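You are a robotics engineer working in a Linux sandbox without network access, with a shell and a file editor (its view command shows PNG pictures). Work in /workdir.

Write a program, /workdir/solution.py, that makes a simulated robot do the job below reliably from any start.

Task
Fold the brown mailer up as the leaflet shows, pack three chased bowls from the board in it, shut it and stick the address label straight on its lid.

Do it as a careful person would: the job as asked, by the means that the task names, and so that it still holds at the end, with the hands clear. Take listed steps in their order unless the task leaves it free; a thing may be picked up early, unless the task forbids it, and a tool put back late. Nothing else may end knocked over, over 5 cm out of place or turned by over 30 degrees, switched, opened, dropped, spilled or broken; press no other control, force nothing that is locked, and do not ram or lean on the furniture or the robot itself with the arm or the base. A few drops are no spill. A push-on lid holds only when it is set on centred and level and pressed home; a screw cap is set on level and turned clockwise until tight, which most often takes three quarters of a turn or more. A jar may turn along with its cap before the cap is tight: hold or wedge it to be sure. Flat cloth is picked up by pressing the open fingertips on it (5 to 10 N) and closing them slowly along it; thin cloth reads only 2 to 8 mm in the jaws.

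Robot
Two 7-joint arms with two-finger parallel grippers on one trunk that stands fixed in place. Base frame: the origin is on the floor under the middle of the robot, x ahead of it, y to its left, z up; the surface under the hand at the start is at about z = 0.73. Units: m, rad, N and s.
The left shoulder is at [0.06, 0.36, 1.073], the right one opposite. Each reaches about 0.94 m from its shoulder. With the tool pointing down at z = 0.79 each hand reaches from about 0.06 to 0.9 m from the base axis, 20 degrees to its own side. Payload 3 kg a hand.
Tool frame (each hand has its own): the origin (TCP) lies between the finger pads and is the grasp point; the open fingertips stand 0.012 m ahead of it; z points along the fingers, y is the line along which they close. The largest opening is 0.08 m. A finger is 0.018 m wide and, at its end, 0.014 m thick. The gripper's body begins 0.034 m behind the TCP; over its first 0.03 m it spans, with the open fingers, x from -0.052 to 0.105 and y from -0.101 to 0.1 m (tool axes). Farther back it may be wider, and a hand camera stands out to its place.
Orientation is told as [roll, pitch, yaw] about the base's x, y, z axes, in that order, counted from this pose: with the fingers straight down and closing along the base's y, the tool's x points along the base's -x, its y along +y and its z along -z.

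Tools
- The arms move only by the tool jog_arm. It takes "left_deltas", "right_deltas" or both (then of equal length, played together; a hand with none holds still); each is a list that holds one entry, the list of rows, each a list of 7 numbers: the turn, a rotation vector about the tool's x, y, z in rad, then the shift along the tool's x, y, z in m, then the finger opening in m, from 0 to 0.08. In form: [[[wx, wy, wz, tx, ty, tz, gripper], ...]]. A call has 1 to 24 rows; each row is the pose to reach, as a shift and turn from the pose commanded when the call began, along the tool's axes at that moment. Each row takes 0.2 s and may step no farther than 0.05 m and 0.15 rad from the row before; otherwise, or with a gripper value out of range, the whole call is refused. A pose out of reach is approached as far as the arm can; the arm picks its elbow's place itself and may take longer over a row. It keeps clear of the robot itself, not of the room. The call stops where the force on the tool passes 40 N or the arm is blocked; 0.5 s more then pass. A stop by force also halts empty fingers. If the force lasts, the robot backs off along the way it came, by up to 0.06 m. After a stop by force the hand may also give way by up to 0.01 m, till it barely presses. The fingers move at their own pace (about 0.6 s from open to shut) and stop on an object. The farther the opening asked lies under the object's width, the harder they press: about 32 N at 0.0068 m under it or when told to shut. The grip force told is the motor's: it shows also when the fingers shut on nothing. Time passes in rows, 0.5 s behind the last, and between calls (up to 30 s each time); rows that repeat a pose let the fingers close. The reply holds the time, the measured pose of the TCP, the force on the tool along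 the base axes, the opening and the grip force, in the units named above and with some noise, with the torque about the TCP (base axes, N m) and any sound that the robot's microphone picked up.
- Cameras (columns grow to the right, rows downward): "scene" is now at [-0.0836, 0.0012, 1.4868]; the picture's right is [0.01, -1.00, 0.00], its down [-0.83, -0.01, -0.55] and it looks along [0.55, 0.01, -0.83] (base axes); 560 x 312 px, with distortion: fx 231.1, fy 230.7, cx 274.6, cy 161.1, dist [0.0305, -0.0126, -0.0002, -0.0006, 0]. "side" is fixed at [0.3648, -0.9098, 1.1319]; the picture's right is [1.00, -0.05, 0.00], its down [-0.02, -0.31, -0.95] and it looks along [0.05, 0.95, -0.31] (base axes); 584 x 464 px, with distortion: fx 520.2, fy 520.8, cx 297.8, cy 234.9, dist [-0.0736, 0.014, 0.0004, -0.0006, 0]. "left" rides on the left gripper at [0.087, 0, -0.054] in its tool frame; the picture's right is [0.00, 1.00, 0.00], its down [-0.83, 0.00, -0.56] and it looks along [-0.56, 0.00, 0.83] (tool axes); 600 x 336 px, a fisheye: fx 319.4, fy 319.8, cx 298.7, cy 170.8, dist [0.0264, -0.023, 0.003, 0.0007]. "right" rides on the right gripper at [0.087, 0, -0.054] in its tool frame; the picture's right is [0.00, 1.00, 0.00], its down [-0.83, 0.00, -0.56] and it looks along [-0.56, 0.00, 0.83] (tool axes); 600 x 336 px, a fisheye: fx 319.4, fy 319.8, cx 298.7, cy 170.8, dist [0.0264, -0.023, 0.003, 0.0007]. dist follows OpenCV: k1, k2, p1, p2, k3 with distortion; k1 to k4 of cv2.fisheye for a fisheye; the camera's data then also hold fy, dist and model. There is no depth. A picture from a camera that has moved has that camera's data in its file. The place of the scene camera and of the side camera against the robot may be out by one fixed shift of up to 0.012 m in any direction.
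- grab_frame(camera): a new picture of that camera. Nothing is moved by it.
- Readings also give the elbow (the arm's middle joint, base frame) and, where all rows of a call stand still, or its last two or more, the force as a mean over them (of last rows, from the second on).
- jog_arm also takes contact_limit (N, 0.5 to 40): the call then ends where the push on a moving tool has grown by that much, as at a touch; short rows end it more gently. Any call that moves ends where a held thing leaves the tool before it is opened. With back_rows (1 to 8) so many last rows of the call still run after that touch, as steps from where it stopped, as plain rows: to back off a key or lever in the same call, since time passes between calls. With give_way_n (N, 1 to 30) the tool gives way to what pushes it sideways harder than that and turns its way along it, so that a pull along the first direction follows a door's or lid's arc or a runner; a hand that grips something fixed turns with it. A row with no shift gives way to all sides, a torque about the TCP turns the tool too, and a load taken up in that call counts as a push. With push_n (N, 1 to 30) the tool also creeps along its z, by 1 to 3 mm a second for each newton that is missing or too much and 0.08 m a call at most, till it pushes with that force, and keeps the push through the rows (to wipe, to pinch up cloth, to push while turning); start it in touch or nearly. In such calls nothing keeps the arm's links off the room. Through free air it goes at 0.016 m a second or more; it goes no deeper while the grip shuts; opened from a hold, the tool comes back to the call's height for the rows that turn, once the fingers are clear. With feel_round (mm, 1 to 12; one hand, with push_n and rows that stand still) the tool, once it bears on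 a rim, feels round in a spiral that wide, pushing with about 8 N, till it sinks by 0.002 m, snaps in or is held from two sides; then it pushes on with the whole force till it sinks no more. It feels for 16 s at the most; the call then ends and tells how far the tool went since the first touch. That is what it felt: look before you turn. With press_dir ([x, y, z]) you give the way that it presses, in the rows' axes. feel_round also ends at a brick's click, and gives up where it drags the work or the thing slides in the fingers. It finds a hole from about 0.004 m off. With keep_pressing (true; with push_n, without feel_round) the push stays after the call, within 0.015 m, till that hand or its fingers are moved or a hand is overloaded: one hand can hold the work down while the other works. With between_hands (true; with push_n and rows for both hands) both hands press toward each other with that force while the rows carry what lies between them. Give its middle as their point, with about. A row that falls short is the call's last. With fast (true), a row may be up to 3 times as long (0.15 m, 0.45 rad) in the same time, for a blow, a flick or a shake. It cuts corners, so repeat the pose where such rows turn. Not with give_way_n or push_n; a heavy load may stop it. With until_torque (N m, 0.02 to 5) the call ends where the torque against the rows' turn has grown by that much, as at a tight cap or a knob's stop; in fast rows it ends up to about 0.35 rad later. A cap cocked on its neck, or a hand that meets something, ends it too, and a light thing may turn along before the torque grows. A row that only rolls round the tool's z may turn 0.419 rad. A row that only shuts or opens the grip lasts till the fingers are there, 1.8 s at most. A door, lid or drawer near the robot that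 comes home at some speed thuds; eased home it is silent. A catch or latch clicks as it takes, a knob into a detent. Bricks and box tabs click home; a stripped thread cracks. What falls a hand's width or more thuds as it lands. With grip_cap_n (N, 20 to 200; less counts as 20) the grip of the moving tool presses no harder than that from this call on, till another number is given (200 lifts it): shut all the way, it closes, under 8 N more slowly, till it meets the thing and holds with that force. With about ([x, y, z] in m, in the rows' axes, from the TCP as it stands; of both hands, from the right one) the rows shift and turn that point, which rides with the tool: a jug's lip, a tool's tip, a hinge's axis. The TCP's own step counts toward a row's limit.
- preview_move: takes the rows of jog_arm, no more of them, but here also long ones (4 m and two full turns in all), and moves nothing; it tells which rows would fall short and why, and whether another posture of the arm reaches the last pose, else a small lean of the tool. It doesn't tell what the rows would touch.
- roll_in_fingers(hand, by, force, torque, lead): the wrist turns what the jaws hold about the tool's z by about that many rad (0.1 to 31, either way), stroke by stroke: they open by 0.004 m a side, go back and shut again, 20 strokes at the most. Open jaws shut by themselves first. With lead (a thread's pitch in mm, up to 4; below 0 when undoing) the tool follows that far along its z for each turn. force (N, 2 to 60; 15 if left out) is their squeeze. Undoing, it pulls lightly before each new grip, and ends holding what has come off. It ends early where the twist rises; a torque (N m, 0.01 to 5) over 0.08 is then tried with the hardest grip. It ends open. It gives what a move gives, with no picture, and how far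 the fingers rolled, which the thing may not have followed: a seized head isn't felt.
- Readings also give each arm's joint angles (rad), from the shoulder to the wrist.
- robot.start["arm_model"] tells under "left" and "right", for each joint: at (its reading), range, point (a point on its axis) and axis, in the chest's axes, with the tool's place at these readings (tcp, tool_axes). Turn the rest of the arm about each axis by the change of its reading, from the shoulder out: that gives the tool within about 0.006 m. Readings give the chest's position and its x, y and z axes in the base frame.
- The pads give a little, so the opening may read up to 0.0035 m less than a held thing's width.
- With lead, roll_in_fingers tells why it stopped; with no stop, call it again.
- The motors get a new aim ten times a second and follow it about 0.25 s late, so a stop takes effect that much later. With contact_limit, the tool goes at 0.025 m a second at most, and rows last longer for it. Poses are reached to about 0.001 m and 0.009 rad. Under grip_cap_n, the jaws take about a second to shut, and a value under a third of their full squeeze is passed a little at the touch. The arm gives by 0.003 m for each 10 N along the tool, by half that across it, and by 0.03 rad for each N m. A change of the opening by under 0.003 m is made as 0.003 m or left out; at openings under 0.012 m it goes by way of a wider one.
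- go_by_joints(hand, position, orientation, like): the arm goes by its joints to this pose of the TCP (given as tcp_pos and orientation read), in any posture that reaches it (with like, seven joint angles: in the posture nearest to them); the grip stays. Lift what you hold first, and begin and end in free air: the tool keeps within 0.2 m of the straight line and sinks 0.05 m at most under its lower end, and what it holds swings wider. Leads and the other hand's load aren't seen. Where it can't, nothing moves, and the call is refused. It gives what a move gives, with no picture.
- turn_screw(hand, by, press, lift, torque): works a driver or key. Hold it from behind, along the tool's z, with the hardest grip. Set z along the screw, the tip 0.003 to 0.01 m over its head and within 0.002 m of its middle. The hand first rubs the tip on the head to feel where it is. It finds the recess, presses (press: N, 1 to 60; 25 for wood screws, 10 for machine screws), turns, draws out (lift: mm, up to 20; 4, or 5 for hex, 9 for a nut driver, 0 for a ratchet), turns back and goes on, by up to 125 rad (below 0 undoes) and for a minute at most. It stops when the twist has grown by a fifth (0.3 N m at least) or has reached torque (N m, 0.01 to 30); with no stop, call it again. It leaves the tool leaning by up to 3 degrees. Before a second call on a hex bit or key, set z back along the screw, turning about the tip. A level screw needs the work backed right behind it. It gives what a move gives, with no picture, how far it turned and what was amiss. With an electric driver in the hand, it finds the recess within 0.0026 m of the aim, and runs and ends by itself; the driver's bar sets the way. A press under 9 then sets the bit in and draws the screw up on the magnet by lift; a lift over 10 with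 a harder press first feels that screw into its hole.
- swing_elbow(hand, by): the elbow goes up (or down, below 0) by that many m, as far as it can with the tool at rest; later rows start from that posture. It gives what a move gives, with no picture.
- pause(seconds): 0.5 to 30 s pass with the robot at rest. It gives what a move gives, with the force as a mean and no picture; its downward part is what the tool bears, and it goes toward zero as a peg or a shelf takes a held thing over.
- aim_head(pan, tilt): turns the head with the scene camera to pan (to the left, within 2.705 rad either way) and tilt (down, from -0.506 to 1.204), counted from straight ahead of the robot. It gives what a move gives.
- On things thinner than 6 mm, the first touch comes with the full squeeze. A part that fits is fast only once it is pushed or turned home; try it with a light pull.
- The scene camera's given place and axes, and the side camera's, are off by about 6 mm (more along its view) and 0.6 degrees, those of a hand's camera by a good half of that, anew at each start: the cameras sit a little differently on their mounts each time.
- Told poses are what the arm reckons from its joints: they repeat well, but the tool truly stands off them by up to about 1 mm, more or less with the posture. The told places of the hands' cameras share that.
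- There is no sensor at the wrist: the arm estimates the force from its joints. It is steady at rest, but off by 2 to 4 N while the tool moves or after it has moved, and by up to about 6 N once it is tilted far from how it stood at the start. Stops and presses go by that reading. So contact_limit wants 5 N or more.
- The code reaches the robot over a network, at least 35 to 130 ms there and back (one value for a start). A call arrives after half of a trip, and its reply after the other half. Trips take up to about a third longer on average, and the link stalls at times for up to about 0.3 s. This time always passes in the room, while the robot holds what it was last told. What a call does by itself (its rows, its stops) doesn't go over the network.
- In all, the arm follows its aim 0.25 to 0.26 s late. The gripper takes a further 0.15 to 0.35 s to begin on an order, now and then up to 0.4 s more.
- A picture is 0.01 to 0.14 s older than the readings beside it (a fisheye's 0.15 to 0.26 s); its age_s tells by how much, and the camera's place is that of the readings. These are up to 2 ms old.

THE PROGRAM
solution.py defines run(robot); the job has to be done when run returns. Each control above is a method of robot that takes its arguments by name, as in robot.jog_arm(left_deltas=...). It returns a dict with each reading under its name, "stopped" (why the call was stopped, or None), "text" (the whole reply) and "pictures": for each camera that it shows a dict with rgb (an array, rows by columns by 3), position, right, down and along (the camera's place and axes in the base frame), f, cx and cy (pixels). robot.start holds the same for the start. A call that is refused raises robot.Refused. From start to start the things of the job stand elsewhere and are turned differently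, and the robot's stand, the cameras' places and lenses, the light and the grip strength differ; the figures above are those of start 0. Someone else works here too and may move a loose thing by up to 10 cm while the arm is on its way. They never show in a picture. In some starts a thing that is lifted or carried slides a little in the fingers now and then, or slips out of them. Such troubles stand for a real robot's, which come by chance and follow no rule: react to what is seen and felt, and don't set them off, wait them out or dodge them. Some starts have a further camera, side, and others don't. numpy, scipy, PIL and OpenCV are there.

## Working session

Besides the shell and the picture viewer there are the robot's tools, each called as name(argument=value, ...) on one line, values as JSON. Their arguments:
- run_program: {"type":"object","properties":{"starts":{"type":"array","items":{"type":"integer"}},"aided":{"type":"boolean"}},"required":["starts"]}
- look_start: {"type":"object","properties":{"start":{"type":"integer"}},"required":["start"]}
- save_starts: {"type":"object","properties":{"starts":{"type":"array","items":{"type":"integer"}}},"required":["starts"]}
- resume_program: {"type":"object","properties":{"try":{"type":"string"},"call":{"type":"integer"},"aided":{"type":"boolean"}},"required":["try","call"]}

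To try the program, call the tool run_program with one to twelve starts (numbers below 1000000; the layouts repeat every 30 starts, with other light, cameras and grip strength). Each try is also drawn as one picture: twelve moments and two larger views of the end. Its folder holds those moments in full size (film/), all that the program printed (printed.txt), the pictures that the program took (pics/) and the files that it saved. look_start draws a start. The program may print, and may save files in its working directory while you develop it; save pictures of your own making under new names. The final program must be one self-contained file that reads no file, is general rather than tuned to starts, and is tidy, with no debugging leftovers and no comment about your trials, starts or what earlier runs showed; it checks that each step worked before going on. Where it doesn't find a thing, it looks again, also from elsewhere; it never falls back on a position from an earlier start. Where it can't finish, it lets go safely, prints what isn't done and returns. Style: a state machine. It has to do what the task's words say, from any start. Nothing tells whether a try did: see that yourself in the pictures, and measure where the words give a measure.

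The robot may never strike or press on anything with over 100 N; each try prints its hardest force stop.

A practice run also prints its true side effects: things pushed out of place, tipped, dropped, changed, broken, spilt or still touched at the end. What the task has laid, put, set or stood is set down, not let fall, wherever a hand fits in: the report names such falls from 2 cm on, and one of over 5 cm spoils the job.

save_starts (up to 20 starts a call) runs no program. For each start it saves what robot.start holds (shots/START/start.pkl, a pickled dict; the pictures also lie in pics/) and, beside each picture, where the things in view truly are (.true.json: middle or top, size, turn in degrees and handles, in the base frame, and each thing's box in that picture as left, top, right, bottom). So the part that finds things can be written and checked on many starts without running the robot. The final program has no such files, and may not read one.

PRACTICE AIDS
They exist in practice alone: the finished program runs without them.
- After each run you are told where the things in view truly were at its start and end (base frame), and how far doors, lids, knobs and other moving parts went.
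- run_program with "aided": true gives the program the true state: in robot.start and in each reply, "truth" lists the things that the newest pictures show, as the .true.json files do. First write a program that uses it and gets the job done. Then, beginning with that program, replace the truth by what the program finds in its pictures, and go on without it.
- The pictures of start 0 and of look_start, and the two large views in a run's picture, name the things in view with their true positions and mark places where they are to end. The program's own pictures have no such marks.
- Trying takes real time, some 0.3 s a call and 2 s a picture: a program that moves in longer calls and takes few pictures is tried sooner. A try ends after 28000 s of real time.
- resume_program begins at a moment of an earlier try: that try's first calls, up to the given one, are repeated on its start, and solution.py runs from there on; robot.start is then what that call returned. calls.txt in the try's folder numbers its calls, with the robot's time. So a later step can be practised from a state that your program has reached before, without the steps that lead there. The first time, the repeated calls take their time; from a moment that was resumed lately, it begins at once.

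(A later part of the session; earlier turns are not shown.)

run_program(starts=[0,2,5,7,8,9,15,17,20,21,22,27], aided=true)

```text
start 0: the program ran to its end; ended at 1000 s after 539 calls; force stops 0; side effects: none; picture: runs/086_start0/film.png
truly, at the start (base frame, m): brown mailer middle [0.393, 0.005, 0.731], turned -53.0 degrees; chased bowl middle [0.536, 0.386, 0.751], turned -75.0 degrees; brown mailer inside top [0.396, 0.008, 0.733], turned -53.0 degrees; chased bowl middle [0.444, 0.362, 0.751], turned -75.0 degrees; chased bowl middle [0.353, 0.338, 0.751], turned -75.0 degrees; address label middle [0.427, -0.37, 0.805], turned -116.0 degrees; board middle [0.444, 0.362, 0.735], turned -75.0 degrees; leaflet middle [0.825, 0.06, 0.863], turned -78.0 degrees; brown mailer right inner wall middle [0.507, -0.146, 0.731], turned to 0.0 degrees (shut 90.0, open 0.0); brown mailer right back ear middle [0.536, -0.045, 0.731], turned to 0.0 degrees (shut 90.0, open 0.0); brown mailer right wall top middle [0.489, -0.122, 0.731], turned to 0.0 degrees (shut 90.0, open 0.0); brown mailer right lid wing middle [0.597, 0.019, 0.731], turned to 0.0 degrees (shut 90.0, open 0.0); brown mailer left lid wing middle [0.463, 0.197, 0.731], turned to 0.0 degrees (shut 90.0, open 0.0); brown mailer right outer wall middle [0.471, -0.098, 0.731], turned to -0.0 degrees (shut 90.0, open 0.0); brown mailer left back ear middle [0.385, 0.157, 0.731], turned to 0.0 degrees (shut 90.0, open 0.0); brown mailer left inner wall middle [0.279, 0.157, 0.731], turned to 0.0 degrees (shut 90.0, open 0.0)
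truly, at the end (base frame, m): brown mailer middle [0.488, -0.003, 0.731], turned -88.0 degrees; chased bowl middle [0.515, -0.049, 0.744], turned -60.0 degrees; brown mailer inside top [0.492, -0.003, 0.733], turned -88.0 degrees; chased bowl middle [0.513, 0.044, 0.744], turned -89.0 degrees; chased bowl middle [0.48, -0.004, 0.744], turned -74.0 degrees; address label middle [0.492, -0.027, 0.784], turned -89.0 degrees; brown mailer left wall top middle [0.485, 0.097, 0.785], turned to 90.2 degrees (shut 90.0, open 0.0); brown mailer right wall top middle [0.491, -0.104, 0.784], turned to 91.2 degrees (shut 90.0, open 0.0); brown mailer left front ear middle [0.452, 0.096, 0.757], turned to 89.5 degrees (shut 90.0, open 0.0); brown mailer right front ear middle [0.458, -0.104, 0.757], turned to 89.5 degrees (shut 90.0, open 0.0); brown mailer left lid wing middle [0.485, 0.089, 0.763], turned to 88.8 degrees (shut 90.0, open 0.0); brown mailer left outer wall middle [0.485, 0.1, 0.758], turned to 89.5 degrees (shut 90.0, open 0.0); brown mailer left inner wall middle [0.485, 0.093, 0.758], turned to 89.1 degrees (shut 90.0, open 0.0); brown mailer right lid wing middle [0.491, -0.096, 0.763], turned to 88.8 degrees (shut 90.0, open 0.0); brown mailer right outer wall middle [0.491, -0.107, 0.758], turned to 89.5 degrees (shut 90.0, open 0.0); brown mailer right inner wall middle [0.491, -0.1, 0.758], turned to 88.0 degrees (shut 90.0, open 0.0)
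truly, parts that move: brown mailer right inner wall turns from 90 (shut) to 0 (open) degrees: 0 at the start, 0 to 109.2 on the way, 88 at the end; brown mailer right back ear turns from 90 (shut) to 0 (open) degrees: 0 at the start, -33.9 to 135.1 on the way, 89.5 at the end; brown mailer right wall top turns from 90 (shut) to 0 (open) degrees: 0 at the start, 0 to 99.2 on the way, 91.2 at the end; brown mailer right lid wing turns from 90 (shut) to 0 (open) degrees: 0 at the start, 0 to 150.5 on the way, 88.8 at the end; brown mailer left lid wing turns from 90 (shut) to 0 (open) degrees: 0 at the start, 0 to 151.5 on the way, 88.8 at the end; brown mailer right outer wall turns from 90 (shut) to 0 (open) degrees: -0 at the start, -0 to 90.5 on the way, 89.5 at the end; brown mailer left back ear turns from 90 (shut) to 0 (open) degrees: 0 at the start, -33.9 to 132.2 on the way, 89.5 at the end; brown mailer left inner wall turns from 90 (shut) to 0 (open) degrees: 0 at the start, 0 to 109.5 on the way, 89.1 at the end

start 2: the program ran to its end; ended at 975 s after 536 calls; force stops 0; side effects: none; picture: runs/086_start2/film.png
truly, at the start (base frame, m): brown mailer middle [0.479, 0.116, 0.731], turned -129.0 degrees; chased bowl middle [0.565, 0.424, 0.751], turned -100.0 degrees; brown mailer inside top [0.482, 0.114, 0.733], turned -129.0 degrees; chased bowl middle [0.659, 0.408, 0.751], turned -100.0 degrees; chased bowl middle [0.472, 0.44, 0.751], turned -100.0 degrees; address label middle [0.434, -0.315, 0.805], turned -58.0 degrees; brown mailer right back ear middle [0.466, -0.035, 0.731], turned to 0.0 degrees (shut 90.0, open 0.0); brown mailer right lid wing middle [0.543, -0.077, 0.731], turned to 0.0 degrees (shut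 90.0, open 0.0); brown mailer left front ear middle [0.491, 0.267, 0.731], turned to -0.0 degrees (shut 90.0, open 0.0); brown mailer right outer wall middle [0.398, 0.015, 0.731], turned to -0.0 degrees (shut 90.0, open 0.0); brown mailer right wall top middle [0.379, -0.009, 0.731], turned to 0.0 degrees (shut 90.0, open 0.0); brown mailer right inner wall middle [0.361, -0.032, 0.731], turned to 0.0 degrees (shut 90.0, open 0.0); brown mailer back wall middle [0.546, 0.063, 0.731], turned to -0.0 degrees (shut 90.0, open 0.0); brown mailer lid middle [0.611, 0.011, 0.731], turned to -0.0 degrees (shut 90.0, open 0.0); label feeder middle [0.47, -0.292, 0.767], turned -58.0 degrees; board middle [0.565, 0.424, 0.735], turned -100.0 degrees
truly, at the end (base frame, m): brown mailer middle [0.508, 0.029, 0.731], turned -88.0 degrees; chased bowl middle [0.536, -0.014, 0.744], turned -87.0 degrees; brown mailer inside top [0.512, 0.029, 0.733], turned -88.0 degrees; chased bowl middle [0.533, 0.081, 0.744], turned -113.0 degrees; chased bowl middle [0.501, 0.031, 0.744], turned -99.0 degrees; address label middle [0.503, 0.005, 0.784], turned -87.0 degrees; brown mailer left wall top middle [0.504, 0.129, 0.785], turned to 86.8 degrees (shut 90.0, open 0.0); brown mailer right wall top middle [0.512, -0.071, 0.784], turned to 93.1 degrees (shut 90.0, open 0.0); brown mailer left front ear middle [0.471, 0.127, 0.757], turned to 89.5 degrees (shut 90.0, open 0.0); brown mailer left lid wing middle [0.504, 0.121, 0.763], turned to 89.0 degrees (shut 90.0, open 0.0); brown mailer left outer wall middle [0.504, 0.132, 0.758], turned to 89.5 degrees (shut 90.0, open 0.0); brown mailer left inner wall middle [0.504, 0.125, 0.759], turned to 92.4 degrees (shut 90.0, open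 0.0); brown mailer right lid wing middle [0.512, -0.063, 0.763], turned to 89.6 degrees (shut 90.0, open 0.0); brown mailer right outer wall middle [0.513, -0.075, 0.758], turned to 89.5 degrees (shut 90.0, open 0.0); brown mailer right inner wall middle [0.512, -0.068, 0.758], turned to 86.1 degrees (shut 90.0, open 0.0); brown mailer left back ear middle [0.537, 0.13, 0.756], turned to 89.5 degrees (shut 90.0, open 0.0)
truly, parts that move: brown mailer right back ear turns from 90 (shut) to 0 (open) degrees: 0 at the start, -30.2 to 138.6 on the way, 89.5 at the end; brown mailer right lid wing turns from 90 (shut) to 0 (open) degrees: 0 at the start, -1 to 153.8 on the way, 89.6 at the end; brown mailer left front ear turns from 90 (shut) to 0 (open) degrees: -0 at the start, -53.8 to 142.2 on the way, 89.5 at the end; brown mailer right outer wall turns from 90 (shut) to 0 (open) degrees: -0 at the start, -0 to 90.5 on the way, 89.5 at the end; brown mailer right wall top turns from 90 (shut) to 0 (open) degrees: 0 at the start, 0 to 99.2 on the way, 93.1 at the end; brown mailer right inner wall turns from 90 (shut) to 0 (open) degrees: 0 at the start, 0 to 109.4 on the way, 86.1 at the end; brown mailer back wall turns from 90 (shut) to 0 (open) degrees: -0 at the start, -0 to 148.8 on the way, 90.8 at the end; brown mailer lid turns from 90 (shut) to 0 (open) degrees: -0 at the start, -1.9 to 91.5 on the way, 91.5 at the end

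start 5: the program ran to its end; ended at 994 s after 539 calls; force stops 0; side effects: none; picture: runs/086_start5/film.png
truly, at the start (base frame, m): brown mailer middle [0.521, 0.051, 0.731], turned -157.0 degrees; chased bowl middle [0.468, 0.277, 0.751], turned -88.0 degrees; brown mailer inside top [0.523, 0.047, 0.733], turned -157.0 degrees; chased bowl middle [0.563, 0.281, 0.751], turned -88.0 degrees; chased bowl middle [0.658, 0.284, 0.751], turned -88.0 degrees; address label middle [0.376, -0.355, 0.805], turned -110.0 degrees; board middle [0.563, 0.281, 0.735], turned -88.0 degrees; brown mailer front wall middle [0.489, 0.13, 0.731], turned to 0.0 degrees (shut 90.0, open 0.0); brown mailer right back ear middle [0.437, -0.075, 0.731], turned to 0.0 degrees (shut 90.0, open 0.0); brown mailer left front ear middle [0.605, 0.177, 0.731], turned to -0.0 degrees (shut 90.0, open 0.0); brown mailer right wall top middle [0.374, -0.01, 0.731], turned to 0.0 degrees (shut 90.0, open 0.0); brown mailer right outer wall middle [0.401, 0.001, 0.731], turned to -0.0 degrees (shut 90.0, open 0.0); brown mailer right inner wall middle [0.346, -0.021, 0.731], turned to 0.0 degrees (shut 90.0, open 0.0); brown mailer right lid wing middle [0.484, -0.15, 0.731], turned to 0.0 degrees (shut 90.0, open 0.0); brown mailer right front ear middle [0.373, 0.081, 0.731], turned to -0.0 degrees (shut 90.0, open 0.0); brown mailer back wall middle [0.554, -0.028, 0.731], turned to -0.0 degrees (shut 90.0, open 0.0)
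truly, at the end (base frame, m): brown mailer middle [0.514, -0.012, 0.731], turned -88.0 degrees; chased bowl middle [0.542, -0.055, 0.744], turned -78.0 degrees; brown mailer inside top [0.518, -0.012, 0.733], turned -88.0 degrees; chased bowl middle [0.541, 0.036, 0.744], turned -97.0 degrees; chased bowl middle [0.505, -0.011, 0.744], turned -86.0 degrees; address label middle [0.508, -0.036, 0.784], turned -88.0 degrees; brown mailer left wall top middle [0.51, 0.088, 0.785], turned to 87.4 degrees (shut 90.0, open 0.0); brown mailer right wall top middle [0.518, -0.112, 0.784], turned to 90.6 degrees (shut 90.0, open 0.0); brown mailer left front ear middle [0.477, 0.086, 0.757], turned to 89.5 degrees (shut 90.0, open 0.0); brown mailer right front ear middle [0.485, -0.114, 0.757], turned to 89.5 degrees (shut 90.0, open 0.0); brown mailer left lid wing middle [0.51, 0.08, 0.763], turned to 88.8 degrees (shut 90.0, open 0.0); brown mailer left outer wall middle [0.51, 0.091, 0.758], turned to 89.5 degrees (shut 90.0, open 0.0); brown mailer left inner wall middle [0.51, 0.084, 0.759], turned to 91.9 degrees (shut 90.0, open 0.0); brown mailer right lid wing middle [0.518, -0.104, 0.763], turned to 89.5 degrees (shut 90.0, open 0.0); brown mailer right outer wall middle [0.518, -0.116, 0.758], turned to 89.5 degrees (shut 90.0, open 0.0); brown mailer right inner wall middle [0.518, -0.109, 0.758], turned to 88.6 degrees (shut 90.0, open 0.0)
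truly, parts that move: brown mailer front wall turns from 90 (shut) to 0 (open) degrees: 0 at the start, 0 to 154.8 on the way, 89.4 at the end; brown mailer right back ear turns from 90 (shut) to 0 (open) degrees: 0 at the start, -36.3 to 138.1 on the way, 89.5 at the end; brown mailer left front ear turns from 90 (shut) to 0 (open) degrees: -0 at the start, -53.2 to 145.4 on the way, 89.5 at the end; brown mailer right wall top turns from 90 (shut) to 0 (open) degrees: 0 at the start, 0 to 99.2 on the way, 90.6 at the end; brown mailer right outer wall turns from 90 (shut) to 0 (open) degrees: -0 at the start, -0 to 90.5 on the way, 89.5 at the end; brown mailer right inner wall turns from 90 (shut) to 0 (open) degrees: 0 at the start, 0 to 108.4 on the way, 88.6 at the end; brown mailer right lid wing turns from 90 (shut) to 0 (open) degrees: 0 at the start, -0.6 to 154.5 on the way, 89.5 at the end; brown mailer right front ear turns from 90 (shut) to 0 (open) degrees: -0 at the start, -53.2 to 145.7 on the way, 89.5 at the end

start 7: the program ran to its end; ended at 1023 s after 572 calls; force stops 0; side effects: none; picture: runs/086_start7/film.png
truly, at the start (base frame, m): brown mailer middle [0.562, 0.033, 0.731], turned -54.0 degrees; chased bowl middle [0.448, 0.391, 0.751], turned -89.0 degrees; brown mailer inside top [0.565, 0.035, 0.733], turned -54.0 degrees; chased bowl middle [0.543, 0.392, 0.751], turned -89.0 degrees; chased bowl middle [0.638, 0.394, 0.751], turned -89.0 degrees; address label middle [0.481, -0.311, 0.805], turned -82.0 degrees; brown mailer right inner wall middle [0.673, -0.12, 0.731], turned to 0.0 degrees (shut 90.0, open 0.0); brown mailer right wall top middle [0.656, -0.097, 0.731], turned to 0.0 degrees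 (shut 90.0, open 0.0); brown mailer right front ear middle [0.567, -0.119, 0.731], turned to -0.0 degrees (shut 90.0, open 0.0); brown mailer right outer wall middle [0.638, -0.073, 0.731], turned to -0.0 degrees (shut 90.0, open 0.0); label feeder middle [0.524, -0.305, 0.767], turned -82.0 degrees; brown mailer right back ear middle [0.704, -0.02, 0.731], turned to 0.0 degrees (shut 90.0, open 0.0); brown mailer front wall middle [0.493, -0.017, 0.731], turned to 0.0 degrees (shut 90.0, open 0.0); board middle [0.543, 0.392, 0.735], turned -89.0 degrees; brown mailer back wall middle [0.631, 0.083, 0.731], turned to -0.0 degrees (shut 90.0, open 0.0); brown mailer right lid wing middle [0.766, 0.043, 0.731], turned to 0.0 degrees (shut 90.0, open 0.0)
truly, at the end (base frame, m): brown mailer middle [0.511, 0.005, 0.731], turned -90.0 degrees; chased bowl middle [0.535, -0.044, 0.744], turned -86.0 degrees; brown mailer inside top [0.515, 0.005, 0.733], turned -90.0 degrees; chased bowl middle [0.54, 0.052, 0.744], turned -98.0 degrees; chased bowl middle [0.503, 0.005, 0.744], turned -90.0 degrees; address label middle [0.505, -0.018, 0.784], turned -91.0 degrees; brown mailer left wall top middle [0.511, 0.105, 0.785], turned to 89.1 degrees (shut 90.0, open 0.0); brown mailer right wall top middle [0.511, -0.095, 0.784], turned to 91.8 degrees (shut 90.0, open 0.0); brown mailer left front ear middle [0.477, 0.105, 0.757], turned to 89.5 degrees (shut 90.0, open 0.0); brown mailer right front ear middle [0.478, -0.095, 0.757], turned to 89.5 degrees (shut 90.0, open 0.0); brown mailer left lid wing middle [0.511, 0.098, 0.763], turned to 88.8 degrees (shut 90.0, open 0.0); brown mailer right lid wing middle [0.511, -0.087, 0.763], turned to 90.4 degrees (shut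 90.0, open 0.0); brown mailer left outer wall middle [0.511, 0.109, 0.758], turned to 89.5 degrees (shut 90.0, open 0.0); brown mailer right outer wall middle [0.511, -0.098, 0.758], turned to 89.5 degrees (shut 90.0, open 0.0); brown mailer left inner wall middle [0.511, 0.102, 0.759], turned to 90.1 degrees (shut 90.0, open 0.0); brown mailer right inner wall middle [0.511, -0.091, 0.758], turned to 87.4 degrees (shut 90.0, open 0.0)
truly, parts that move: brown mailer right inner wall turns from 90 (shut) to 0 (open) degrees: 0 at the start, 0 to 98.8 on the way, 87.4 at the end; brown mailer right wall top turns from 90 (shut) to 0 (open) degrees: 0 at the start, 0 to 99.1 on the way, 91.8 at the end; brown mailer right front ear turns from 90 (shut) to 0 (open) degrees: -0 at the start, -53.4 to 144.2 on the way, 89.5 at the end; brown mailer right outer wall turns from 90 (shut) to 0 (open) degrees: -0 at the start, -0 to 90.5 on the way, 89.5 at the end; brown mailer right back ear turns from 90 (shut) to 0 (open) degrees: 0 at the start, -28 to 136.3 on the way, 89.5 at the end; brown mailer front wall turns from 90 (shut) to 0 (open) degrees: 0 at the start, -0.3 to 154.8 on the way, 89.4 at the end; brown mailer back wall turns from 90 (shut) to 0 (open) degrees: -0 at the start, -0 to 148.2 on the way, 90.8 at the end; brown mailer right lid wing turns from 90 (shut) to 0 (open) degrees: 0 at the start, 0 to 155.1 on the way, 90.4 at the end

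start 8: the program ran to its end; ended at 543 s after 309 calls; force stops 6, the hardest at 49 N; side effects: none; picture: runs/086_start8/film.png
truly, at the start (base frame, m): brown mailer middle [0.427, 0.066, 0.731], turned -107.0 degrees; chased bowl middle [0.65, 0.338, 0.751], turned -101.0 degrees; brown mailer inside top [0.431, 0.065, 0.733], turned -107.0 degrees; chased bowl middle [0.463, 0.373, 0.751], turned -101.0 degrees; chased bowl middle [0.556, 0.355, 0.751], turned -101.0 degrees; address label middle [0.435, -0.381, 0.805], turned -69.0 degrees; brown mailer right back ear middle [0.471, -0.079, 0.731], turned to 0.0 degrees (shut 90.0, open 0.0); board middle [0.556, 0.355, 0.735], turned -101.0 degrees; brown mailer right lid wing middle [0.558, -0.09, 0.731], turned to 0.0 degrees (shut 90.0, open 0.0); brown mailer right outer wall middle [0.389, -0.058, 0.731], turned to -0.0 degrees (shut 90.0, open 0.0); brown mailer right wall top middle [0.38, -0.087, 0.731], turned to 0.0 degrees (shut 90.0, open 0.0); brown mailer back wall middle [0.509, 0.041, 0.731], turned to -0.0 degrees (shut 90.0, open 0.0); brown mailer right inner wall middle [0.371, -0.115, 0.731], turned to 0.0 degrees (shut 90.0, open 0.0); brown mailer lid middle [0.589, 0.016, 0.731], turned to -0.0 degrees (shut 90.0, open 0.0); brown mailer left inner wall middle [0.482, 0.247, 0.731], turned to 0.0 degrees (shut 90.0, open 0.0); brown mailer right front ear middle [0.31, -0.03, 0.731], turned to -0.0 degrees (shut 90.0, open 0.0)
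truly, at the end (base frame, m): brown mailer middle [0.497, -0.009, 0.731], turned -90.0 degrees; chased bowl middle [0.65, 0.338, 0.751], turned -101.0 degrees; brown mailer inside top [0.501, -0.009, 0.733], turned -90.0 degrees; chased bowl middle [0.463, 0.373, 0.751], turned -101.0 degrees; chased bowl middle [0.556, 0.355, 0.751], turned -101.0 degrees; address label middle [0.435, -0.381, 0.805], turned -69.0 degrees; brown mailer left inner wall middle [0.496, 0.115, 0.798], turned to 1.1 degrees (shut 90.0, open 0.0); brown mailer right lid wing middle [0.561, -0.12, 0.843], turned to -0.6 degrees (shut 90.0, open 0.0); brown mailer right front ear middle [0.427, -0.133, 0.756], turned to -24.1 degrees (shut 90.0, open 0.0); brown mailer left lid wing middle [0.56, 0.103, 0.843], turned to 0.1 degrees (shut 90.0, open 0.0); brown mailer left wall top middle [0.496, 0.129, 0.773], turned to 72.6 degrees (shut 90.0, open 0.0); brown mailer tuck flap middle [0.563, -0.009, 0.922], turned to 0.3 degrees (shut 90.0, open 0.0); brown mailer left front ear middle [0.462, 0.093, 0.758], turned to 84.7 degrees (shut 90.0, open 0.0); brown mailer left outer wall middle [0.496, 0.113, 0.751], turned to 45.9 degrees (shut 90.0, open 0.0); brown mailer lid middle [0.561, -0.009, 0.842], turned to 1.5 degrees (shut 90.0, open 0.0); brown mailer right wall top middle [0.497, -0.169, 0.732], turned to 0.0 degrees (shut 90.0, open 0.0)
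truly, parts that move: brown mailer right back ear turns from 90 (shut) to 0 (open) degrees: 0 at the start, -31.3 to 0.2 on the way, -9.2 at the end; brown mailer right lid wing turns from 90 (shut) to 0 (open) degrees: 0 at the start, -0.6 to 0.9 on the way, -0.6 at the end; brown mailer right outer wall turns from 90 (shut) to 0 (open) degrees: -0 at the start, -0 to 0.5 on the way, 0.4 at the end; brown mailer right wall top turns from 90 (shut) to 0 (open) degrees: 0 at the start, 0 to 0 on the way, 0 at the end; brown mailer back wall turns from 90 (shut) to 0 (open) degrees: -0 at the start, -0 to 149.1 on the way, 86.6 at the end; brown mailer right inner wall turns from 90 (shut) to 0 (open) degrees: 0 at the start, 0 to 0 on the way, 0 at the end; brown mailer lid turns from 90 (shut) to 0 (open) degrees: -0 at the start, -0 to 9.7 on the way, 1.5 at the end; brown mailer left inner wall turns from 90 (shut) to 0 (open) degrees: 0 at the start, -11 to 110 on the way, 1.1 at the end

start 9: the program ran to its end; ended at 646 s after 329 calls; force stops 12, the hardest at 47 N; side effects: none; picture: runs/086_start9/film.png
truly, at the start (base frame, m): brown mailer middle [0.589, -0.006, 0.731], turned -111.0 degrees; chased bowl middle [0.603, 0.317, 0.751], turned -102.0 degrees; brown mailer inside top [0.593, -0.007, 0.733], turned -111.0 degrees; chased bowl middle [0.789, 0.279, 0.751], turned -102.0 degrees; chased bowl middle [0.696, 0.298, 0.751], turned -102.0 degrees; address label middle [0.67, -0.384, 0.805], turned -113.0 degrees; brown mailer right outer wall middle [0.543, -0.127, 0.731], turned to -0.0 degrees (shut 90.0, open 0.0); brown mailer right wall top middle [0.532, -0.155, 0.731], turned to 0.0 degrees (shut 90.0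, open 0.0); brown mailer right inner wall middle [0.522, -0.182, 0.731], turned to 0.0 degrees (shut 90.0, open 0.0); brown mailer right back ear middle [0.623, -0.153, 0.731], turned to 0.0 degrees (shut 90.0, open 0.0); brown mailer right front ear middle [0.465, -0.093, 0.731], turned to -0.0 degrees (shut 90.0, open 0.0); brown mailer left front ear middle [0.555, 0.142, 0.731], turned to -0.0 degrees (shut 90.0, open 0.0); brown mailer back wall middle [0.669, -0.036, 0.731], turned to -0.0 degrees (shut 90.0, open 0.0); brown mailer front wall middle [0.509, 0.025, 0.731], turned to 0.0 degrees (shut 90.0, open 0.0); brown mailer right lid wing middle [0.709, -0.171, 0.731], turned to 0.0 degrees (shut 90.0, open 0.0); brown mailer left inner wall middle [0.656, 0.171, 0.731], turned to 0.0 degrees (shut 90.0, open 0.0)
truly, at the end (base frame, m): brown mailer middle [0.525, -0.016, 0.731], turned -90.0 degrees; chased bowl middle [0.603, 0.317, 0.751], turned -102.0 degrees; brown mailer inside top [0.529, -0.016, 0.733], turned -90.0 degrees; chased bowl middle [0.789, 0.279, 0.751], turned -102.0 degrees; chased bowl middle [0.696, 0.298, 0.751], turned -102.0 degrees; address label middle [0.67, -0.384, 0.805], turned -113.0 degrees; brown mailer left inner wall middle [0.523, 0.11, 0.795], turned to 2.9 degrees (shut 90.0, open 0.0); brown mailer right lid wing middle [0.589, -0.126, 0.843], turned to -1.2 degrees (shut 90.0, open 0.0); brown mailer right front ear middle [0.454, -0.139, 0.757], turned to -29.1 degrees (shut 90.0, open 0.0); brown mailer left lid wing middle [0.587, 0.096, 0.844], turned to 0.0 degrees (shut 90.0, open 0.0); brown mailer left wall top middle [0.523, 0.126, 0.77], turned to 77.1 degrees (shut 90.0, open 0.0); brown mailer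 tuck flap middle [0.59, -0.015, 0.922], turned to 1.3 degrees (shut 90.0, open 0.0); brown mailer left front ear middle [0.49, 0.086, 0.757], turned to 85.5 degrees (shut 90.0, open 0.0); brown mailer left outer wall middle [0.523, 0.108, 0.749], turned to 41.7 degrees (shut 90.0, open 0.0); brown mailer lid middle [0.588, -0.015, 0.842], turned to 1.4 degrees (shut 90.0, open 0.0); brown mailer front wall middle [0.465, -0.016, 0.758], turned to 89.6 degrees (shut 90.0, open 0.0)
truly, parts that move: brown mailer right outer wall turns from 90 (shut) to 0 (open) degrees: -0 at the start, -0 to 0.7 on the way, 0.2 at the end; brown mailer right wall top turns from 90 (shut) to 0 (open) degrees: 0 at the start, 0 to 0 on the way, 0 at the end; brown mailer right inner wall turns from 90 (shut) to 0 (open) degrees: 0 at the start, 0 to 0 on the way, -0 at the end; brown mailer right back ear turns from 90 (shut) to 0 (open) degrees: 0 at the start, -32.7 to 0.8 on the way, -9.9 at the end; brown mailer right front ear turns from 90 (shut) to 0 (open) degrees: -0 at the start, -61.7 to -0 on the way, -29.1 at the end; brown mailer left front ear turns from 90 (shut) to 0 (open) degrees: -0 at the start, -61.7 to 145.5 on the way, 85.5 at the end; brown mailer back wall turns from 90 (shut) to 0 (open) degrees: -0 at the start, -0 to 149.5 on the way, 87 at the end; brown mailer front wall turns from 90 (shut) to 0 (open) degrees: 0 at the start, -0.1 to 157.6 on the way, 89.6 at the end

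start 15: the program ran to its end; ended at 1193 s after 683 calls; force stops 2, the hardest at 40 N; side effects: none; picture: runs/086_start15/film.png
truly, at the start (base frame, m): brown mailer middle [0.551, 0.034, 0.731], turned -16.0 degrees; chased bowl middle [0.608, 0.445, 0.751], turned -65.0 degrees; brown mailer inside top [0.552, 0.038, 0.733], turned -16.0 degrees; chased bowl middle [0.436, 0.364, 0.751], turned -65.0 degrees; chased bowl middle [0.522, 0.405, 0.751], turned -65.0 degrees; address label middle [0.48, -0.279, 0.805], turned -93.0 degrees; brown mailer right outer wall middle [0.676, -0.002, 0.731], turned to -0.0 degrees (shut 90.0, open 0.0); brown mailer right front ear middle [0.648, -0.082, 0.731], turned to -0.0 degrees (shut 90.0, open 0.0); brown mailer right wall top middle [0.704, -0.01, 0.731], turned to 0.0 degrees (shut 90.0, open 0.0); brown mailer right inner wall middle [0.732, -0.018, 0.731], turned to 0.0 degrees (shut 90.0, open 0.0); brown mailer right back ear middle [0.695, 0.08, 0.731], turned to 0.0 degrees (shut 90.0, open 0.0); brown mailer front wall middle [0.527, -0.048, 0.731], turned to 0.0 degrees (shut 90.0, open 0.0); brown mailer back wall middle [0.574, 0.116, 0.731], turned to -0.0 degrees (shut 90.0, open 0.0); brown mailer left lid wing middle [0.491, 0.229, 0.731], turned to 0.0 degrees (shut 90.0, open 0.0); brown mailer right lid wing middle [0.705, 0.168, 0.731], turned to 0.0 degrees (shut 90.0, open 0.0); board middle [0.522, 0.405, 0.735], turned -65.0 degrees
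truly, at the end (base frame, m): brown mailer middle [0.514, 0.02, 0.731], turned -89.0 degrees; chased bowl middle [0.537, -0.025, 0.744], turned -55.0 degrees; brown mailer inside top [0.518, 0.02, 0.733], turned -89.0 degrees; chased bowl middle [0.503, 0.021, 0.744], turned -73.0 degrees; chased bowl middle [0.539, 0.064, 0.744], turned -74.0 degrees; address label middle [0.516, -0.004, 0.784], turned -90.0 degrees; brown mailer left wall top middle [0.513, 0.12, 0.784], turned to 91.6 degrees (shut 90.0, open 0.0); brown mailer right wall top middle [0.515, -0.081, 0.785], turned to 87.6 degrees (shut 90.0, open 0.0); brown mailer left front ear middle [0.48, 0.119, 0.757], turned to 89.5 degrees (shut 90.0, open 0.0); brown mailer right front ear middle [0.482, -0.081, 0.757], turned to 89.5 degrees (shut 90.0, open 0.0); brown mailer left lid wing middle [0.513, 0.112, 0.763], turned to 88.8 degrees (shut 90.0, open 0.0); brown mailer left outer wall middle [0.513, 0.123, 0.758], turned to 89.5 degrees (shut 90.0, open 0.0); brown mailer right lid wing middle [0.515, -0.073, 0.763], turned to 88.8 degrees (shut 90.0, open 0.0); brown mailer left inner wall middle [0.513, 0.116, 0.758], turned to 87.6 degrees (shut 90.0, open 0.0); brown mailer right outer wall middle [0.515, -0.084, 0.758], turned to 89.5 degrees (shut 90.0, open 0.0); brown mailer right inner wall middle [0.515, -0.077, 0.759], turned to 91.6 degrees (shut 90.0, open 0.0)
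truly, parts that move: brown mailer right outer wall turns from 90 (shut) to 0 (open) degrees: -0 at the start, -0 to 90.5 on the way, 89.5 at the end; brown mailer right front ear turns from 90 (shut) to 0 (open) degrees: -0 at the start, -50.4 to 145.9 on the way, 89.5 at the end; brown mailer right wall top turns from 90 (shut) to 0 (open) degrees: 0 at the start, 0 to 99.2 on the way, 87.6 at the end; brown mailer right inner wall turns from 90 (shut) to 0 (open) degrees: 0 at the start, 0 to 109.3 on the way, 91.6 at the end; brown mailer right back ear turns from 90 (shut) to 0 (open) degrees: 0 at the start, -33.2 to 133.1 on the way, 89.5 at the end; brown mailer front wall turns from 90 (shut) to 0 (open) degrees: 0 at the start, -0.1 to 154.1 on the way, 89.4 at the end; brown mailer back wall turns from 90 (shut) to 0 (open) degrees: -0 at the start, -0 to 149.6 on the way, 90.8 at the end; brown mailer left lid wing turns from 90 (shut) to 0 (open) degrees: 0 at the start, 0 to 149.9 on the way, 88.8 at the end

start 17: the program ran to its end; ended at 330 s after 173 calls; force stops 8, the hardest at 55 N; side effects: none; picture: runs/086_start17/film.png
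truly, at the start (base frame, m): brown mailer middle [0.433, -0.021, 0.731], turned -110.0 degrees; chased bowl middle [0.594, 0.413, 0.751], turned -77.0 degrees; brown mailer inside top [0.437, -0.023, 0.733], turned -110.0 degrees; chased bowl middle [0.502, 0.392, 0.751], turned -77.0 degrees; chased bowl middle [0.409, 0.37, 0.751], turned -77.0 degrees; address label middle [0.486, -0.314, 0.805], turned -103.0 degrees; brown mailer right lid wing middle [0.555, -0.185, 0.731], turned to 0.0 degrees (shut 90.0, open 0.0); brown mailer back wall middle [0.514, -0.051, 0.731], turned to -0.0 degrees (shut 90.0, open 0.0); brown mailer lid middle [0.592, -0.081, 0.731], turned to -0.0 degrees (shut 90.0, open 0.0); brown mailer right back ear middle [0.468, -0.169, 0.731], turned to 0.0 degrees (shut 90.0, open 0.0); brown mailer tuck flap middle [0.667, -0.109, 0.731], turned to -0.0 degrees (shut 90.0, open 0.0); brown mailer right outer wall middle [0.388, -0.143, 0.731], turned to -0.0 degrees (shut 90.0, open 0.0); brown mailer right wall top middle [0.377, -0.171, 0.731], turned to 0.0 degrees (shut 90.0, open 0.0); label feeder middle [0.528, -0.324, 0.767], turned -103.0 degrees; brown mailer left lid wing middle [0.633, 0.023, 0.731], turned to 0.0 degrees (shut 90.0, open 0.0); brown mailer right inner wall middle [0.367, -0.199, 0.731], turned to 0.0 degrees (shut 90.0, open 0.0)
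truly, at the end (base frame, m): brown mailer middle [0.473, -0.004, 0.752], turned -89.0 degrees; chased bowl middle [0.594, 0.413, 0.751], turned -77.0 degrees; brown mailer inside top [0.478, -0.004, 0.752], turned -89.0 degrees; chased bowl middle [0.502, 0.392, 0.751], turned -77.0 degrees; chased bowl middle [0.409, 0.37, 0.751], turned -77.0 degrees; address label middle [0.486, -0.314, 0.805], turned -103.0 degrees; brown mailer right front ear middle [0.415, -0.128, 0.8], turned to -25.8 degrees (shut 90.0, open 0.0); brown mailer left front ear middle [0.412, 0.119, 0.8], turned to -25.8 degrees (shut 90.0, open 0.0); brown mailer front wall middle [0.425, -0.004, 0.798], turned to 85.6 degrees (shut 90.0, open 0.0); brown mailer left wall top middle [0.471, 0.156, 0.752], turned to 0.0 degrees (shut 90.0, open 0.0); brown mailer right wall top middle [0.475, -0.163, 0.752], turned to 0.0 degrees (shut 90.0, open 0.0); brown mailer left inner wall middle [0.471, 0.186, 0.752], turned to 0.0 degrees (shut 90.0, open 0.0); brown mailer left outer wall middle [0.472, 0.126, 0.752], turned to 0.0 degrees (shut 90.0, open 0.0); brown mailer right outer wall middle [0.475, -0.134, 0.752], turned to 0.4 degrees (shut 90.0, open 0.0); brown mailer right inner wall middle [0.476, -0.193, 0.753], turned to 0.0 degrees (shut 90.0, open 0.0); brown mailer left back ear middle [0.552, 0.123, 0.732], turned to 0.2 degrees (shut 90.0, open 0.0)
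truly, parts that move: brown mailer right lid wing turns from 90 (shut) to 0 (open) degrees: 0 at the start, 0 to 0.6 on the way, 0.5 at the end; brown mailer back wall turns from 90 (shut) to 0 (open) degrees: -0 at the start, -0 to 49.2 on the way, 20.1 at the end; brown mailer lid turns from 90 (shut) to 0 (open) degrees: -0 at the start, -0 to 6.5 on the way, -0 at the end; brown mailer right back ear turns from 90 (shut) to 0 (open) degrees: 0 at the start, 0 to 0.4 on the way, 0.4 at the end; brown mailer tuck flap turns from 90 (shut) to 0 (open) degrees: -0 at the start, -0 to -0 on the way, -0 at the end; brown mailer right outer wall turns from 90 (shut) to 0 (open) degrees: -0 at the start, -0 to 0.5 on the way, 0.4 at the end; brown mailer right wall top turns from 90 (shut) to 0 (open) degrees: 0 at the start, 0 to 0 on the way, 0 at the end; brown mailer left lid wing turns from 90 (shut) to 0 (open) degrees: 0 at the start, 0 to 0.1 on the way, 0.1 at the end

start 20: the program ran to its end; ended at 561 s after 311 calls; force stops 6, the hardest at 47 N; side effects: none; picture: runs/086_start20/film.png
truly, at the start (base frame, m): brown mailer middle [0.408, 0.052, 0.731], turned -116.0 degrees; chased bowl middle [0.545, 0.368, 0.751], turned -92.0 degrees; brown mailer inside top [0.412, 0.05, 0.733], turned -116.0 degrees; chased bowl middle [0.45, 0.372, 0.751], turned -92.0 degrees; chased bowl middle [0.355, 0.376, 0.751], turned -92.0 degrees; address label middle [0.451, -0.298, 0.805], turned -70.0 degrees; brown mailer right back ear middle [0.428, -0.098, 0.731], turned to 0.0 degrees (shut 90.0, open 0.0); brown mailer right outer wall middle [0.351, -0.065, 0.731], turned to -0.0 degrees (shut 90.0, open 0.0); brown mailer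 right wall top middle [0.338, -0.092, 0.731], turned to 0.0 degrees (shut 90.0, open 0.0); brown mailer back wall middle [0.485, 0.014, 0.731], turned to -0.0 degrees (shut 90.0, open 0.0); brown mailer right inner wall middle [0.325, -0.118, 0.731], turned to 0.0 degrees (shut 90.0, open 0.0); board middle [0.45, 0.372, 0.735], turned -92.0 degrees; brown mailer right front ear middle [0.277, -0.024, 0.731], turned to -0.0 degrees (shut 90.0, open 0.0); brown mailer right lid wing middle [0.513, -0.124, 0.731], turned to 0.0 degrees (shut 90.0, open 0.0); brown mailer front wall middle [0.332, 0.089, 0.731], turned to 0.0 degrees (shut 90.0, open 0.0); brown mailer lid middle [0.56, -0.023, 0.731], turned to -0.0 degrees (shut 90.0, open 0.0)
truly, at the end (base frame, m): brown mailer middle [0.499, 0.015, 0.731], turned -90.0 degrees; chased bowl middle [0.545, 0.368, 0.751], turned -92.0 degrees; brown mailer inside top [0.503, 0.015, 0.733], turned -90.0 degrees; chased bowl middle [0.45, 0.372, 0.751], turned -92.0 degrees; chased bowl middle [0.355, 0.376, 0.751], turned -92.0 degrees; address label middle [0.451, -0.298, 0.805], turned -70.0 degrees; brown mailer left inner wall middle [0.5, 0.138, 0.798], turned to 1.3 degrees (shut 90.0, open 0.0); brown mailer right lid wing middle [0.562, -0.097, 0.844], turned to -0.7 degrees (shut 90.0, open 0.0); brown mailer right front ear middle [0.428, -0.108, 0.756], turned to -25.2 degrees (shut 90.0, open 0.0); brown mailer left lid wing middle [0.563, 0.126, 0.844], turned to -0.7 degrees (shut 90.0, open 0.0); brown mailer left wall top middle [0.5, 0.153, 0.773], turned to 73.1 degrees (shut 90.0, open 0.0); brown mailer tuck flap middle [0.564, 0.015, 0.922], turned to -0.0 degrees (shut 90.0, open 0.0); brown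 mailer left front ear middle [0.466, 0.117, 0.758], turned to 84.5 degrees (shut 90.0, open 0.0); brown mailer left outer wall middle [0.5, 0.137, 0.751], turned to 46.3 degrees (shut 90.0, open 0.0); brown mailer lid middle [0.562, 0.015, 0.842], turned to 1.5 degrees (shut 90.0, open 0.0); brown mailer right wall top middle [0.499, -0.145, 0.732], turned to 0.0 degrees (shut 90.0, open 0.0)
truly, parts that move: brown mailer right back ear turns from 90 (shut) to 0 (open) degrees: 0 at the start, -34.6 to 0.4 on the way, -10.3 at the end; brown mailer right outer wall turns from 90 (shut) to 0 (open) degrees: -0 at the start, -0 to 0.4 on the way, 0.2 at the end; brown mailer right wall top turns from 90 (shut) to 0 (open) degrees: 0 at the start, 0 to 0 on the way, 0 at the end; brown mailer back wall turns from 90 (shut) to 0 (open) degrees: -0 at the start, -0 to 150 on the way, 87.3 at the end; brown mailer right inner wall turns from 90 (shut) to 0 (open) degrees: 0 at the start, 0 to 0 on the way, 0 at the end; brown mailer right front ear turns from 90 (shut) to 0 (open) degrees: -0 at the start, -49.9 to -0 on the way, -25.2 at the end; brown mailer right lid wing turns from 90 (shut) to 0 (open) degrees: 0 at the start, -0.7 to 0.6 on the way, -0.7 at the end; brown mailer front wall turns from 90 (shut) to 0 (open) degrees: 0 at the start, 0 to 153.8 on the way, 88 at the end

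start 21: the program ran to its end; ended at 567 s after 310 calls; force stops 12, the hardest at 48 N; side effects: none; picture: runs/086_start21/film.png
truly, at the start (base frame, m): brown mailer middle [0.616, 0.13, 0.731], turned -79.0 degrees; chased bowl middle [0.662, 0.46, 0.751], turned -77.0 degrees; brown mailer inside top [0.62, 0.131, 0.733], turned -79.0 degrees; chased bowl middle [0.755, 0.482, 0.751], turned -77.0 degrees; chased bowl middle [0.847, 0.503, 0.751], turned -77.0 degrees; address label middle [0.7, -0.219, 0.805], turned -83.0 degrees; brown mailer right outer wall middle [0.641, 0.003, 0.731], turned to -0.0 degrees (shut 90.0, open 0.0); brown mailer right wall top middle [0.647, -0.026, 0.731], turned to 0.0 degrees (shut 90.0, open 0.0); brown mailer right inner wall middle [0.653, -0.055, 0.731], turned to 0.0 degrees (shut 90.0, open 0.0); brown mailer right back ear middle [0.723, 0.024, 0.731], turned to 0.0 degrees (shut 90.0, open 0.0); brown mailer left inner wall middle [0.579, 0.316, 0.731], turned to 0.0 degrees (shut 90.0, open 0.0); brown mailer right front ear middle [0.558, -0.009, 0.731], turned to -0.0 degrees (shut 90.0, open 0.0); brown mailer left wall top middle [0.585, 0.287, 0.731], turned to 0.0 degrees (shut 90.0, open 0.0); brown mailer left front ear middle [0.509, 0.237, 0.731], turned to -0.0 degrees (shut 90.0, open 0.0); brown mailer back wall middle [0.7, 0.147, 0.731], turned to -0.0 degrees (shut 90.0, open 0.0); brown mailer right lid wing middle [0.806, 0.055, 0.731], turned to 0.0 degrees (shut 90.0, open 0.0)
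truly, at the end (base frame, m): brown mailer middle [0.575, 0.045, 0.731], turned -92.0 degrees; chased bowl middle [0.662, 0.46, 0.751], turned -77.0 degrees; brown mailer inside top [0.579, 0.045, 0.733], turned -92.0 degrees; chased bowl middle [0.755, 0.482, 0.751], turned -77.0 degrees; chased bowl middle [0.847, 0.503, 0.751], turned -77.0 degrees; address label middle [0.7, -0.219, 0.805], turned -83.0 degrees; brown mailer right lid wing middle [0.635, -0.069, 0.843], turned to 0.6 degrees (shut 90.0, open 0.0); brown mailer left inner wall middle [0.58, 0.168, 0.794], turned to 3.9 degrees (shut 90.0, open 0.0); brown mailer right front ear middle [0.503, -0.077, 0.757], turned to -16.3 degrees (shut 90.0, open 0.0); brown mailer left lid wing middle [0.644, 0.154, 0.843], turned to -0.9 degrees (shut 90.0, open 0.0); brown mailer left wall top middle [0.58, 0.185, 0.771], turned to 79.7 degrees (shut 90.0, open 0.0); brown mailer tuck flap middle [0.642, 0.042, 0.922], turned to 1.3 degrees (shut 90.0, open 0.0); brown mailer left front ear middle [0.545, 0.148, 0.757], turned to 84.6 degrees (shut 90.0, open 0.0); brown mailer left outer wall middle [0.58, 0.168, 0.75], turned to 43.0 degrees (shut 90.0, open 0.0); brown mailer right wall top middle [0.569, -0.115, 0.732], turned to 0.0 degrees (shut 90.0, open 0.0); brown mailer lid middle [0.639, 0.042, 0.842], turned to 1.5 degrees (shut 90.0, open 0.0)
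truly, parts that move: brown mailer right outer wall turns from 90 (shut) to 0 (open) degrees: -0 at the start, -0 to 0.5 on the way, 0.3 at the end; brown mailer right wall top turns from 90 (shut) to 0 (open) degrees: 0 at the start, 0 to 0 on the way, 0 at the end; brown mailer right inner wall turns from 90 (shut) to 0 (open) degrees: 0 at the start, 0 to 0 on the way, 0 at the end; brown mailer right back ear turns from 90 (shut) to 0 (open) degrees: 0 at the start, -28.7 to 0.5 on the way, -8.3 at the end; brown mailer left inner wall turns from 90 (shut) to 0 (open) degrees: 0 at the start, -7.1 to 110.6 on the way, 3.9 at the end; brown mailer right front ear turns from 90 (shut) to 0 (open) degrees: -0 at the start, -36 to -0 on the way, -16.3 at the end; brown mailer left wall top turns from 90 (shut) to 0 (open) degrees: 0 at the start, -0.1 to 118.8 on the way, 79.7 at the end; brown mailer left front ear turns from 90 (shut) to 0 (open) degrees: -0 at the start, -36 to 144.4 on the way, 84.6 at the end

start 22: the program ran to its end; ended at 953 s after 528 calls; force stops 0; side effects: none; picture: runs/086_start22/film.png
truly, at the start (base frame, m): brown mailer middle [0.599, 0.075, 0.731], turned -140.0 degrees; chased bowl middle [0.724, 0.391, 0.751], turned -86.0 degrees; brown mailer inside top [0.601, 0.072, 0.733], turned -140.0 degrees; chased bowl middle [0.629, 0.385, 0.751], turned -86.0 degrees; chased bowl middle [0.534, 0.379, 0.751], turned -86.0 degrees; address label middle [0.613, -0.339, 0.805], turned -126.0 degrees; board middle [0.629, 0.385, 0.735], turned -86.0 degrees; brown mailer right lid wing middle [0.623, -0.128, 0.731], turned to 0.0 degrees (shut 90.0, open 0.0); brown mailer right back ear middle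 [0.556, -0.071, 0.731], turned to 0.0 degrees (shut 90.0, open 0.0); brown mailer lid middle [0.708, -0.055, 0.731], turned to -0.0 degrees (shut 90.0, open 0.0); brown mailer left front ear middle [0.641, 0.22, 0.731], turned to -0.0 degrees (shut 90.0, open 0.0); label feeder middle [0.648, -0.364, 0.767], turned -126.0 degrees; brown mailer tuck flap middle [0.759, -0.117, 0.731], turned to -0.0 degrees (shut 90.0, open 0.0); brown mailer back wall middle [0.654, 0.009, 0.731], turned to -0.0 degrees (shut 90.0, open 0.0); brown mailer right outer wall middle [0.499, -0.009, 0.731], turned to -0.0 degrees (shut 90.0, open 0.0); brown mailer right wall top middle [0.476, -0.028, 0.731], turned to 0.0 degrees (shut 90.0, open 0.0)
truly, at the end (base frame, m): brown mailer middle [0.509, -0.002, 0.731], turned -90.0 degrees; chased bowl middle [0.535, -0.052, 0.744], turned -71.0 degrees; brown mailer inside top [0.513, -0.002, 0.733], turned -90.0 degrees; chased bowl middle [0.538, 0.045, 0.744], turned -97.0 degrees; chased bowl middle [0.501, 0.0, 0.744], turned -86.0 degrees; address label middle [0.507, -0.026, 0.784], turned -90.0 degrees; brown mailer left wall top middle [0.509, 0.098, 0.784], turned to 92.0 degrees (shut 90.0, open 0.0); brown mailer right wall top middle [0.509, -0.102, 0.785], turned to 90.5 degrees (shut 90.0, open 0.0); brown mailer left front ear middle [0.476, 0.098, 0.757], turned to 89.5 degrees (shut 90.0, open 0.0); brown mailer right front ear middle [0.476, -0.102, 0.757], turned to 89.5 degrees (shut 90.0, open 0.0); brown mailer left lid wing middle [0.509, 0.091, 0.763], turned to 88.8 degrees (shut 90.0, open 0.0); brown mailer left outer wall middle [0.509, 0.102, 0.758], turned to 89.5 degrees (shut 90.0, open 0.0); brown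 mailer right lid wing middle [0.509, -0.094, 0.763], turned to 88.8 degrees (shut 90.0, open 0.0); brown mailer left inner wall middle [0.509, 0.095, 0.758], turned to 87.3 degrees (shut 90.0, open 0.0); brown mailer right outer wall middle [0.509, -0.105, 0.758], turned to 89.5 degrees (shut 90.0, open 0.0); brown mailer right inner wall middle [0.509, -0.098, 0.758], turned to 88.7 degrees (shut 90.0, open 0.0)
truly, parts that move: brown mailer right lid wing turns from 90 (shut) to 0 (open) degrees: 0 at the start, 0 to 152.3 on the way, 88.8 at the end; brown mailer right back ear turns from 90 (shut) to 0 (open) degrees: 0 at the start, -30.1 to 134.4 on the way, 89.5 at the end; brown mailer lid turns from 90 (shut) to 0 (open) degrees: -0 at the start, -1.4 to 91.5 on the way, 91.5 at the end; brown mailer left front ear turns from 90 (shut) to 0 (open) degrees: -0 at the start, -58.9 to 143.7 on the way, 89.5 at the end; brown mailer tuck flap turns from 90 (shut) to 0 (open) degrees: -0 at the start, -0.8 to 127.7 on the way, 88 at the end; brown mailer back wall turns from 90 (shut) to 0 (open) degrees: -0 at the start, -0 to 148.8 on the way, 90.8 at the end; brown mailer right outer wall turns from 90 (shut) to 0 (open) degrees: -0 at the start, -0 to 90.5 on the way, 89.5 at the end; brown mailer right wall top turns from 90 (shut) to 0 (open) degrees: 0 at the start, 0 to 99.1 on the way, 90.5 at the end

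start 27: the program ran to its end; ended at 1028 s after 563 calls; force stops 0; side effects: none; picture: runs/086_start27/film.png
truly, at the start (base frame, m): brown mailer middle [0.498, -0.054, 0.731], turned -84.0 degrees; chased bowl middle [0.589, 0.278, 0.751], turned -113.0 degrees; brown mailer inside top [0.502, -0.054, 0.733], turned -84.0 degrees; chased bowl middle [0.501, 0.315, 0.751], turned -113.0 degrees; chased bowl middle [0.413, 0.351, 0.751], turned -113.0 degrees; address label middle [0.483, -0.337, 0.805], turned -84.0 degrees; brown mailer right back ear middle [0.596, -0.17, 0.731], turned to 0.0 degrees (shut 90.0, open 0.0); brown mailer back wall middle [0.584, -0.044, 0.731], turned to -0.0 degrees (shut 90.0, open 0.0); brown mailer right outer wall middle [0.513, -0.183, 0.731], turned to -0.0 degrees (shut 90.0, open 0.0); brown mailer right lid wing middle [0.681, -0.145, 0.731], turned to 0.0 degrees (shut 90.0, open 0.0); brown mailer right wall top middle [0.517, -0.213, 0.731], turned to 0.0 degrees (shut 90.0, open 0.0); brown mailer right inner wall middle [0.52, -0.242, 0.731], turned to 0.0 degrees (shut 90.0, open 0.0); brown mailer lid middle [0.667, -0.035, 0.731], turned to -0.0 degrees (shut 90.0, open 0.0); brown mailer right front ear middle [0.429, -0.189, 0.731], turned to -0.0 degrees (shut 90.0, open 0.0); label feeder middle [0.525, -0.332, 0.767], turned -84.0 degrees; brown mailer front wall middle [0.414, -0.064, 0.731], turned to 0.0 degrees (shut 90.0, open 0.0)
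truly, at the end (base frame, m): brown mailer middle [0.511, -0.012, 0.731], turned -90.0 degrees; chased bowl middle [0.537, -0.06, 0.744], turned -96.0 degrees; brown mailer inside top [0.515, -0.012, 0.733], turned -90.0 degrees; chased bowl middle [0.539, 0.037, 0.744], turned -126.0 degrees; chased bowl middle [0.504, -0.01, 0.744], turned -113.0 degrees; address label middle [0.507, -0.035, 0.784], turned -90.0 degrees; brown mailer left wall top middle [0.511, 0.089, 0.785], turned to 89.7 degrees (shut 90.0, open 0.0); brown mailer right wall top middle [0.512, -0.112, 0.784], turned to 90.9 degrees (shut 90.0, open 0.0); brown mailer left front ear middle [0.478, 0.088, 0.757], turned to 89.5 degrees (shut 90.0, open 0.0); brown mailer right front ear middle [0.478, -0.112, 0.757], turned to 89.5 degrees (shut 90.0, open 0.0); brown mailer left lid wing middle [0.511, 0.081, 0.763], turned to 88.8 degrees (shut 90.0, open 0.0); brown mailer right lid wing middle [0.512, -0.104, 0.763], turned to 88.8 degrees (shut 90.0, open 0.0); brown mailer left outer wall middle [0.511, 0.092, 0.758], turned to 89.5 degrees (shut 90.0, open 0.0); brown mailer right outer wall middle [0.512, -0.115, 0.758], turned to 89.5 degrees (shut 90.0, open 0.0); brown mailer left inner wall middle [0.511, 0.085, 0.759], turned to 89.5 degrees (shut 90.0, open 0.0); brown mailer right inner wall middle [0.512, -0.108, 0.758], turned to 88.3 degrees (shut 90.0, open 0.0)
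truly, parts that move: brown mailer right back ear turns from 90 (shut) to 0 (open) degrees: 0 at the start, -30.9 to 135.3 on the way, 89.5 at the end; brown mailer back wall turns from 90 (shut) to 0 (open) degrees: -0 at the start, -0 to 149 on the way, 90.8 at the end; brown mailer right outer wall turns from 90 (shut) to 0 (open) degrees: -0 at the start, -0 to 90.5 on the way, 89.5 at the end; brown mailer right lid wing turns from 90 (shut) to 0 (open) degrees: 0 at the start, -0.8 to 151.4 on the way, 88.8 at the end; brown mailer right wall top turns from 90 (shut) to 0 (open) degrees: 0 at the start, 0 to 99.2 on the way, 90.9 at the end; brown mailer right inner wall turns from 90 (shut) to 0 (open) degrees: 0 at the start, 0 to 109 on the way, 88.3 at the end; brown mailer lid turns from 90 (shut) to 0 (open) degrees: -0 at the start, -1.5 to 91.5 on the way, 91.5 at the end; brown mailer right front ear turns from 90 (shut) to 0 (open) degrees: -0 at the start, -50.1 to 145.4 on the way, 89.5 at the end
```

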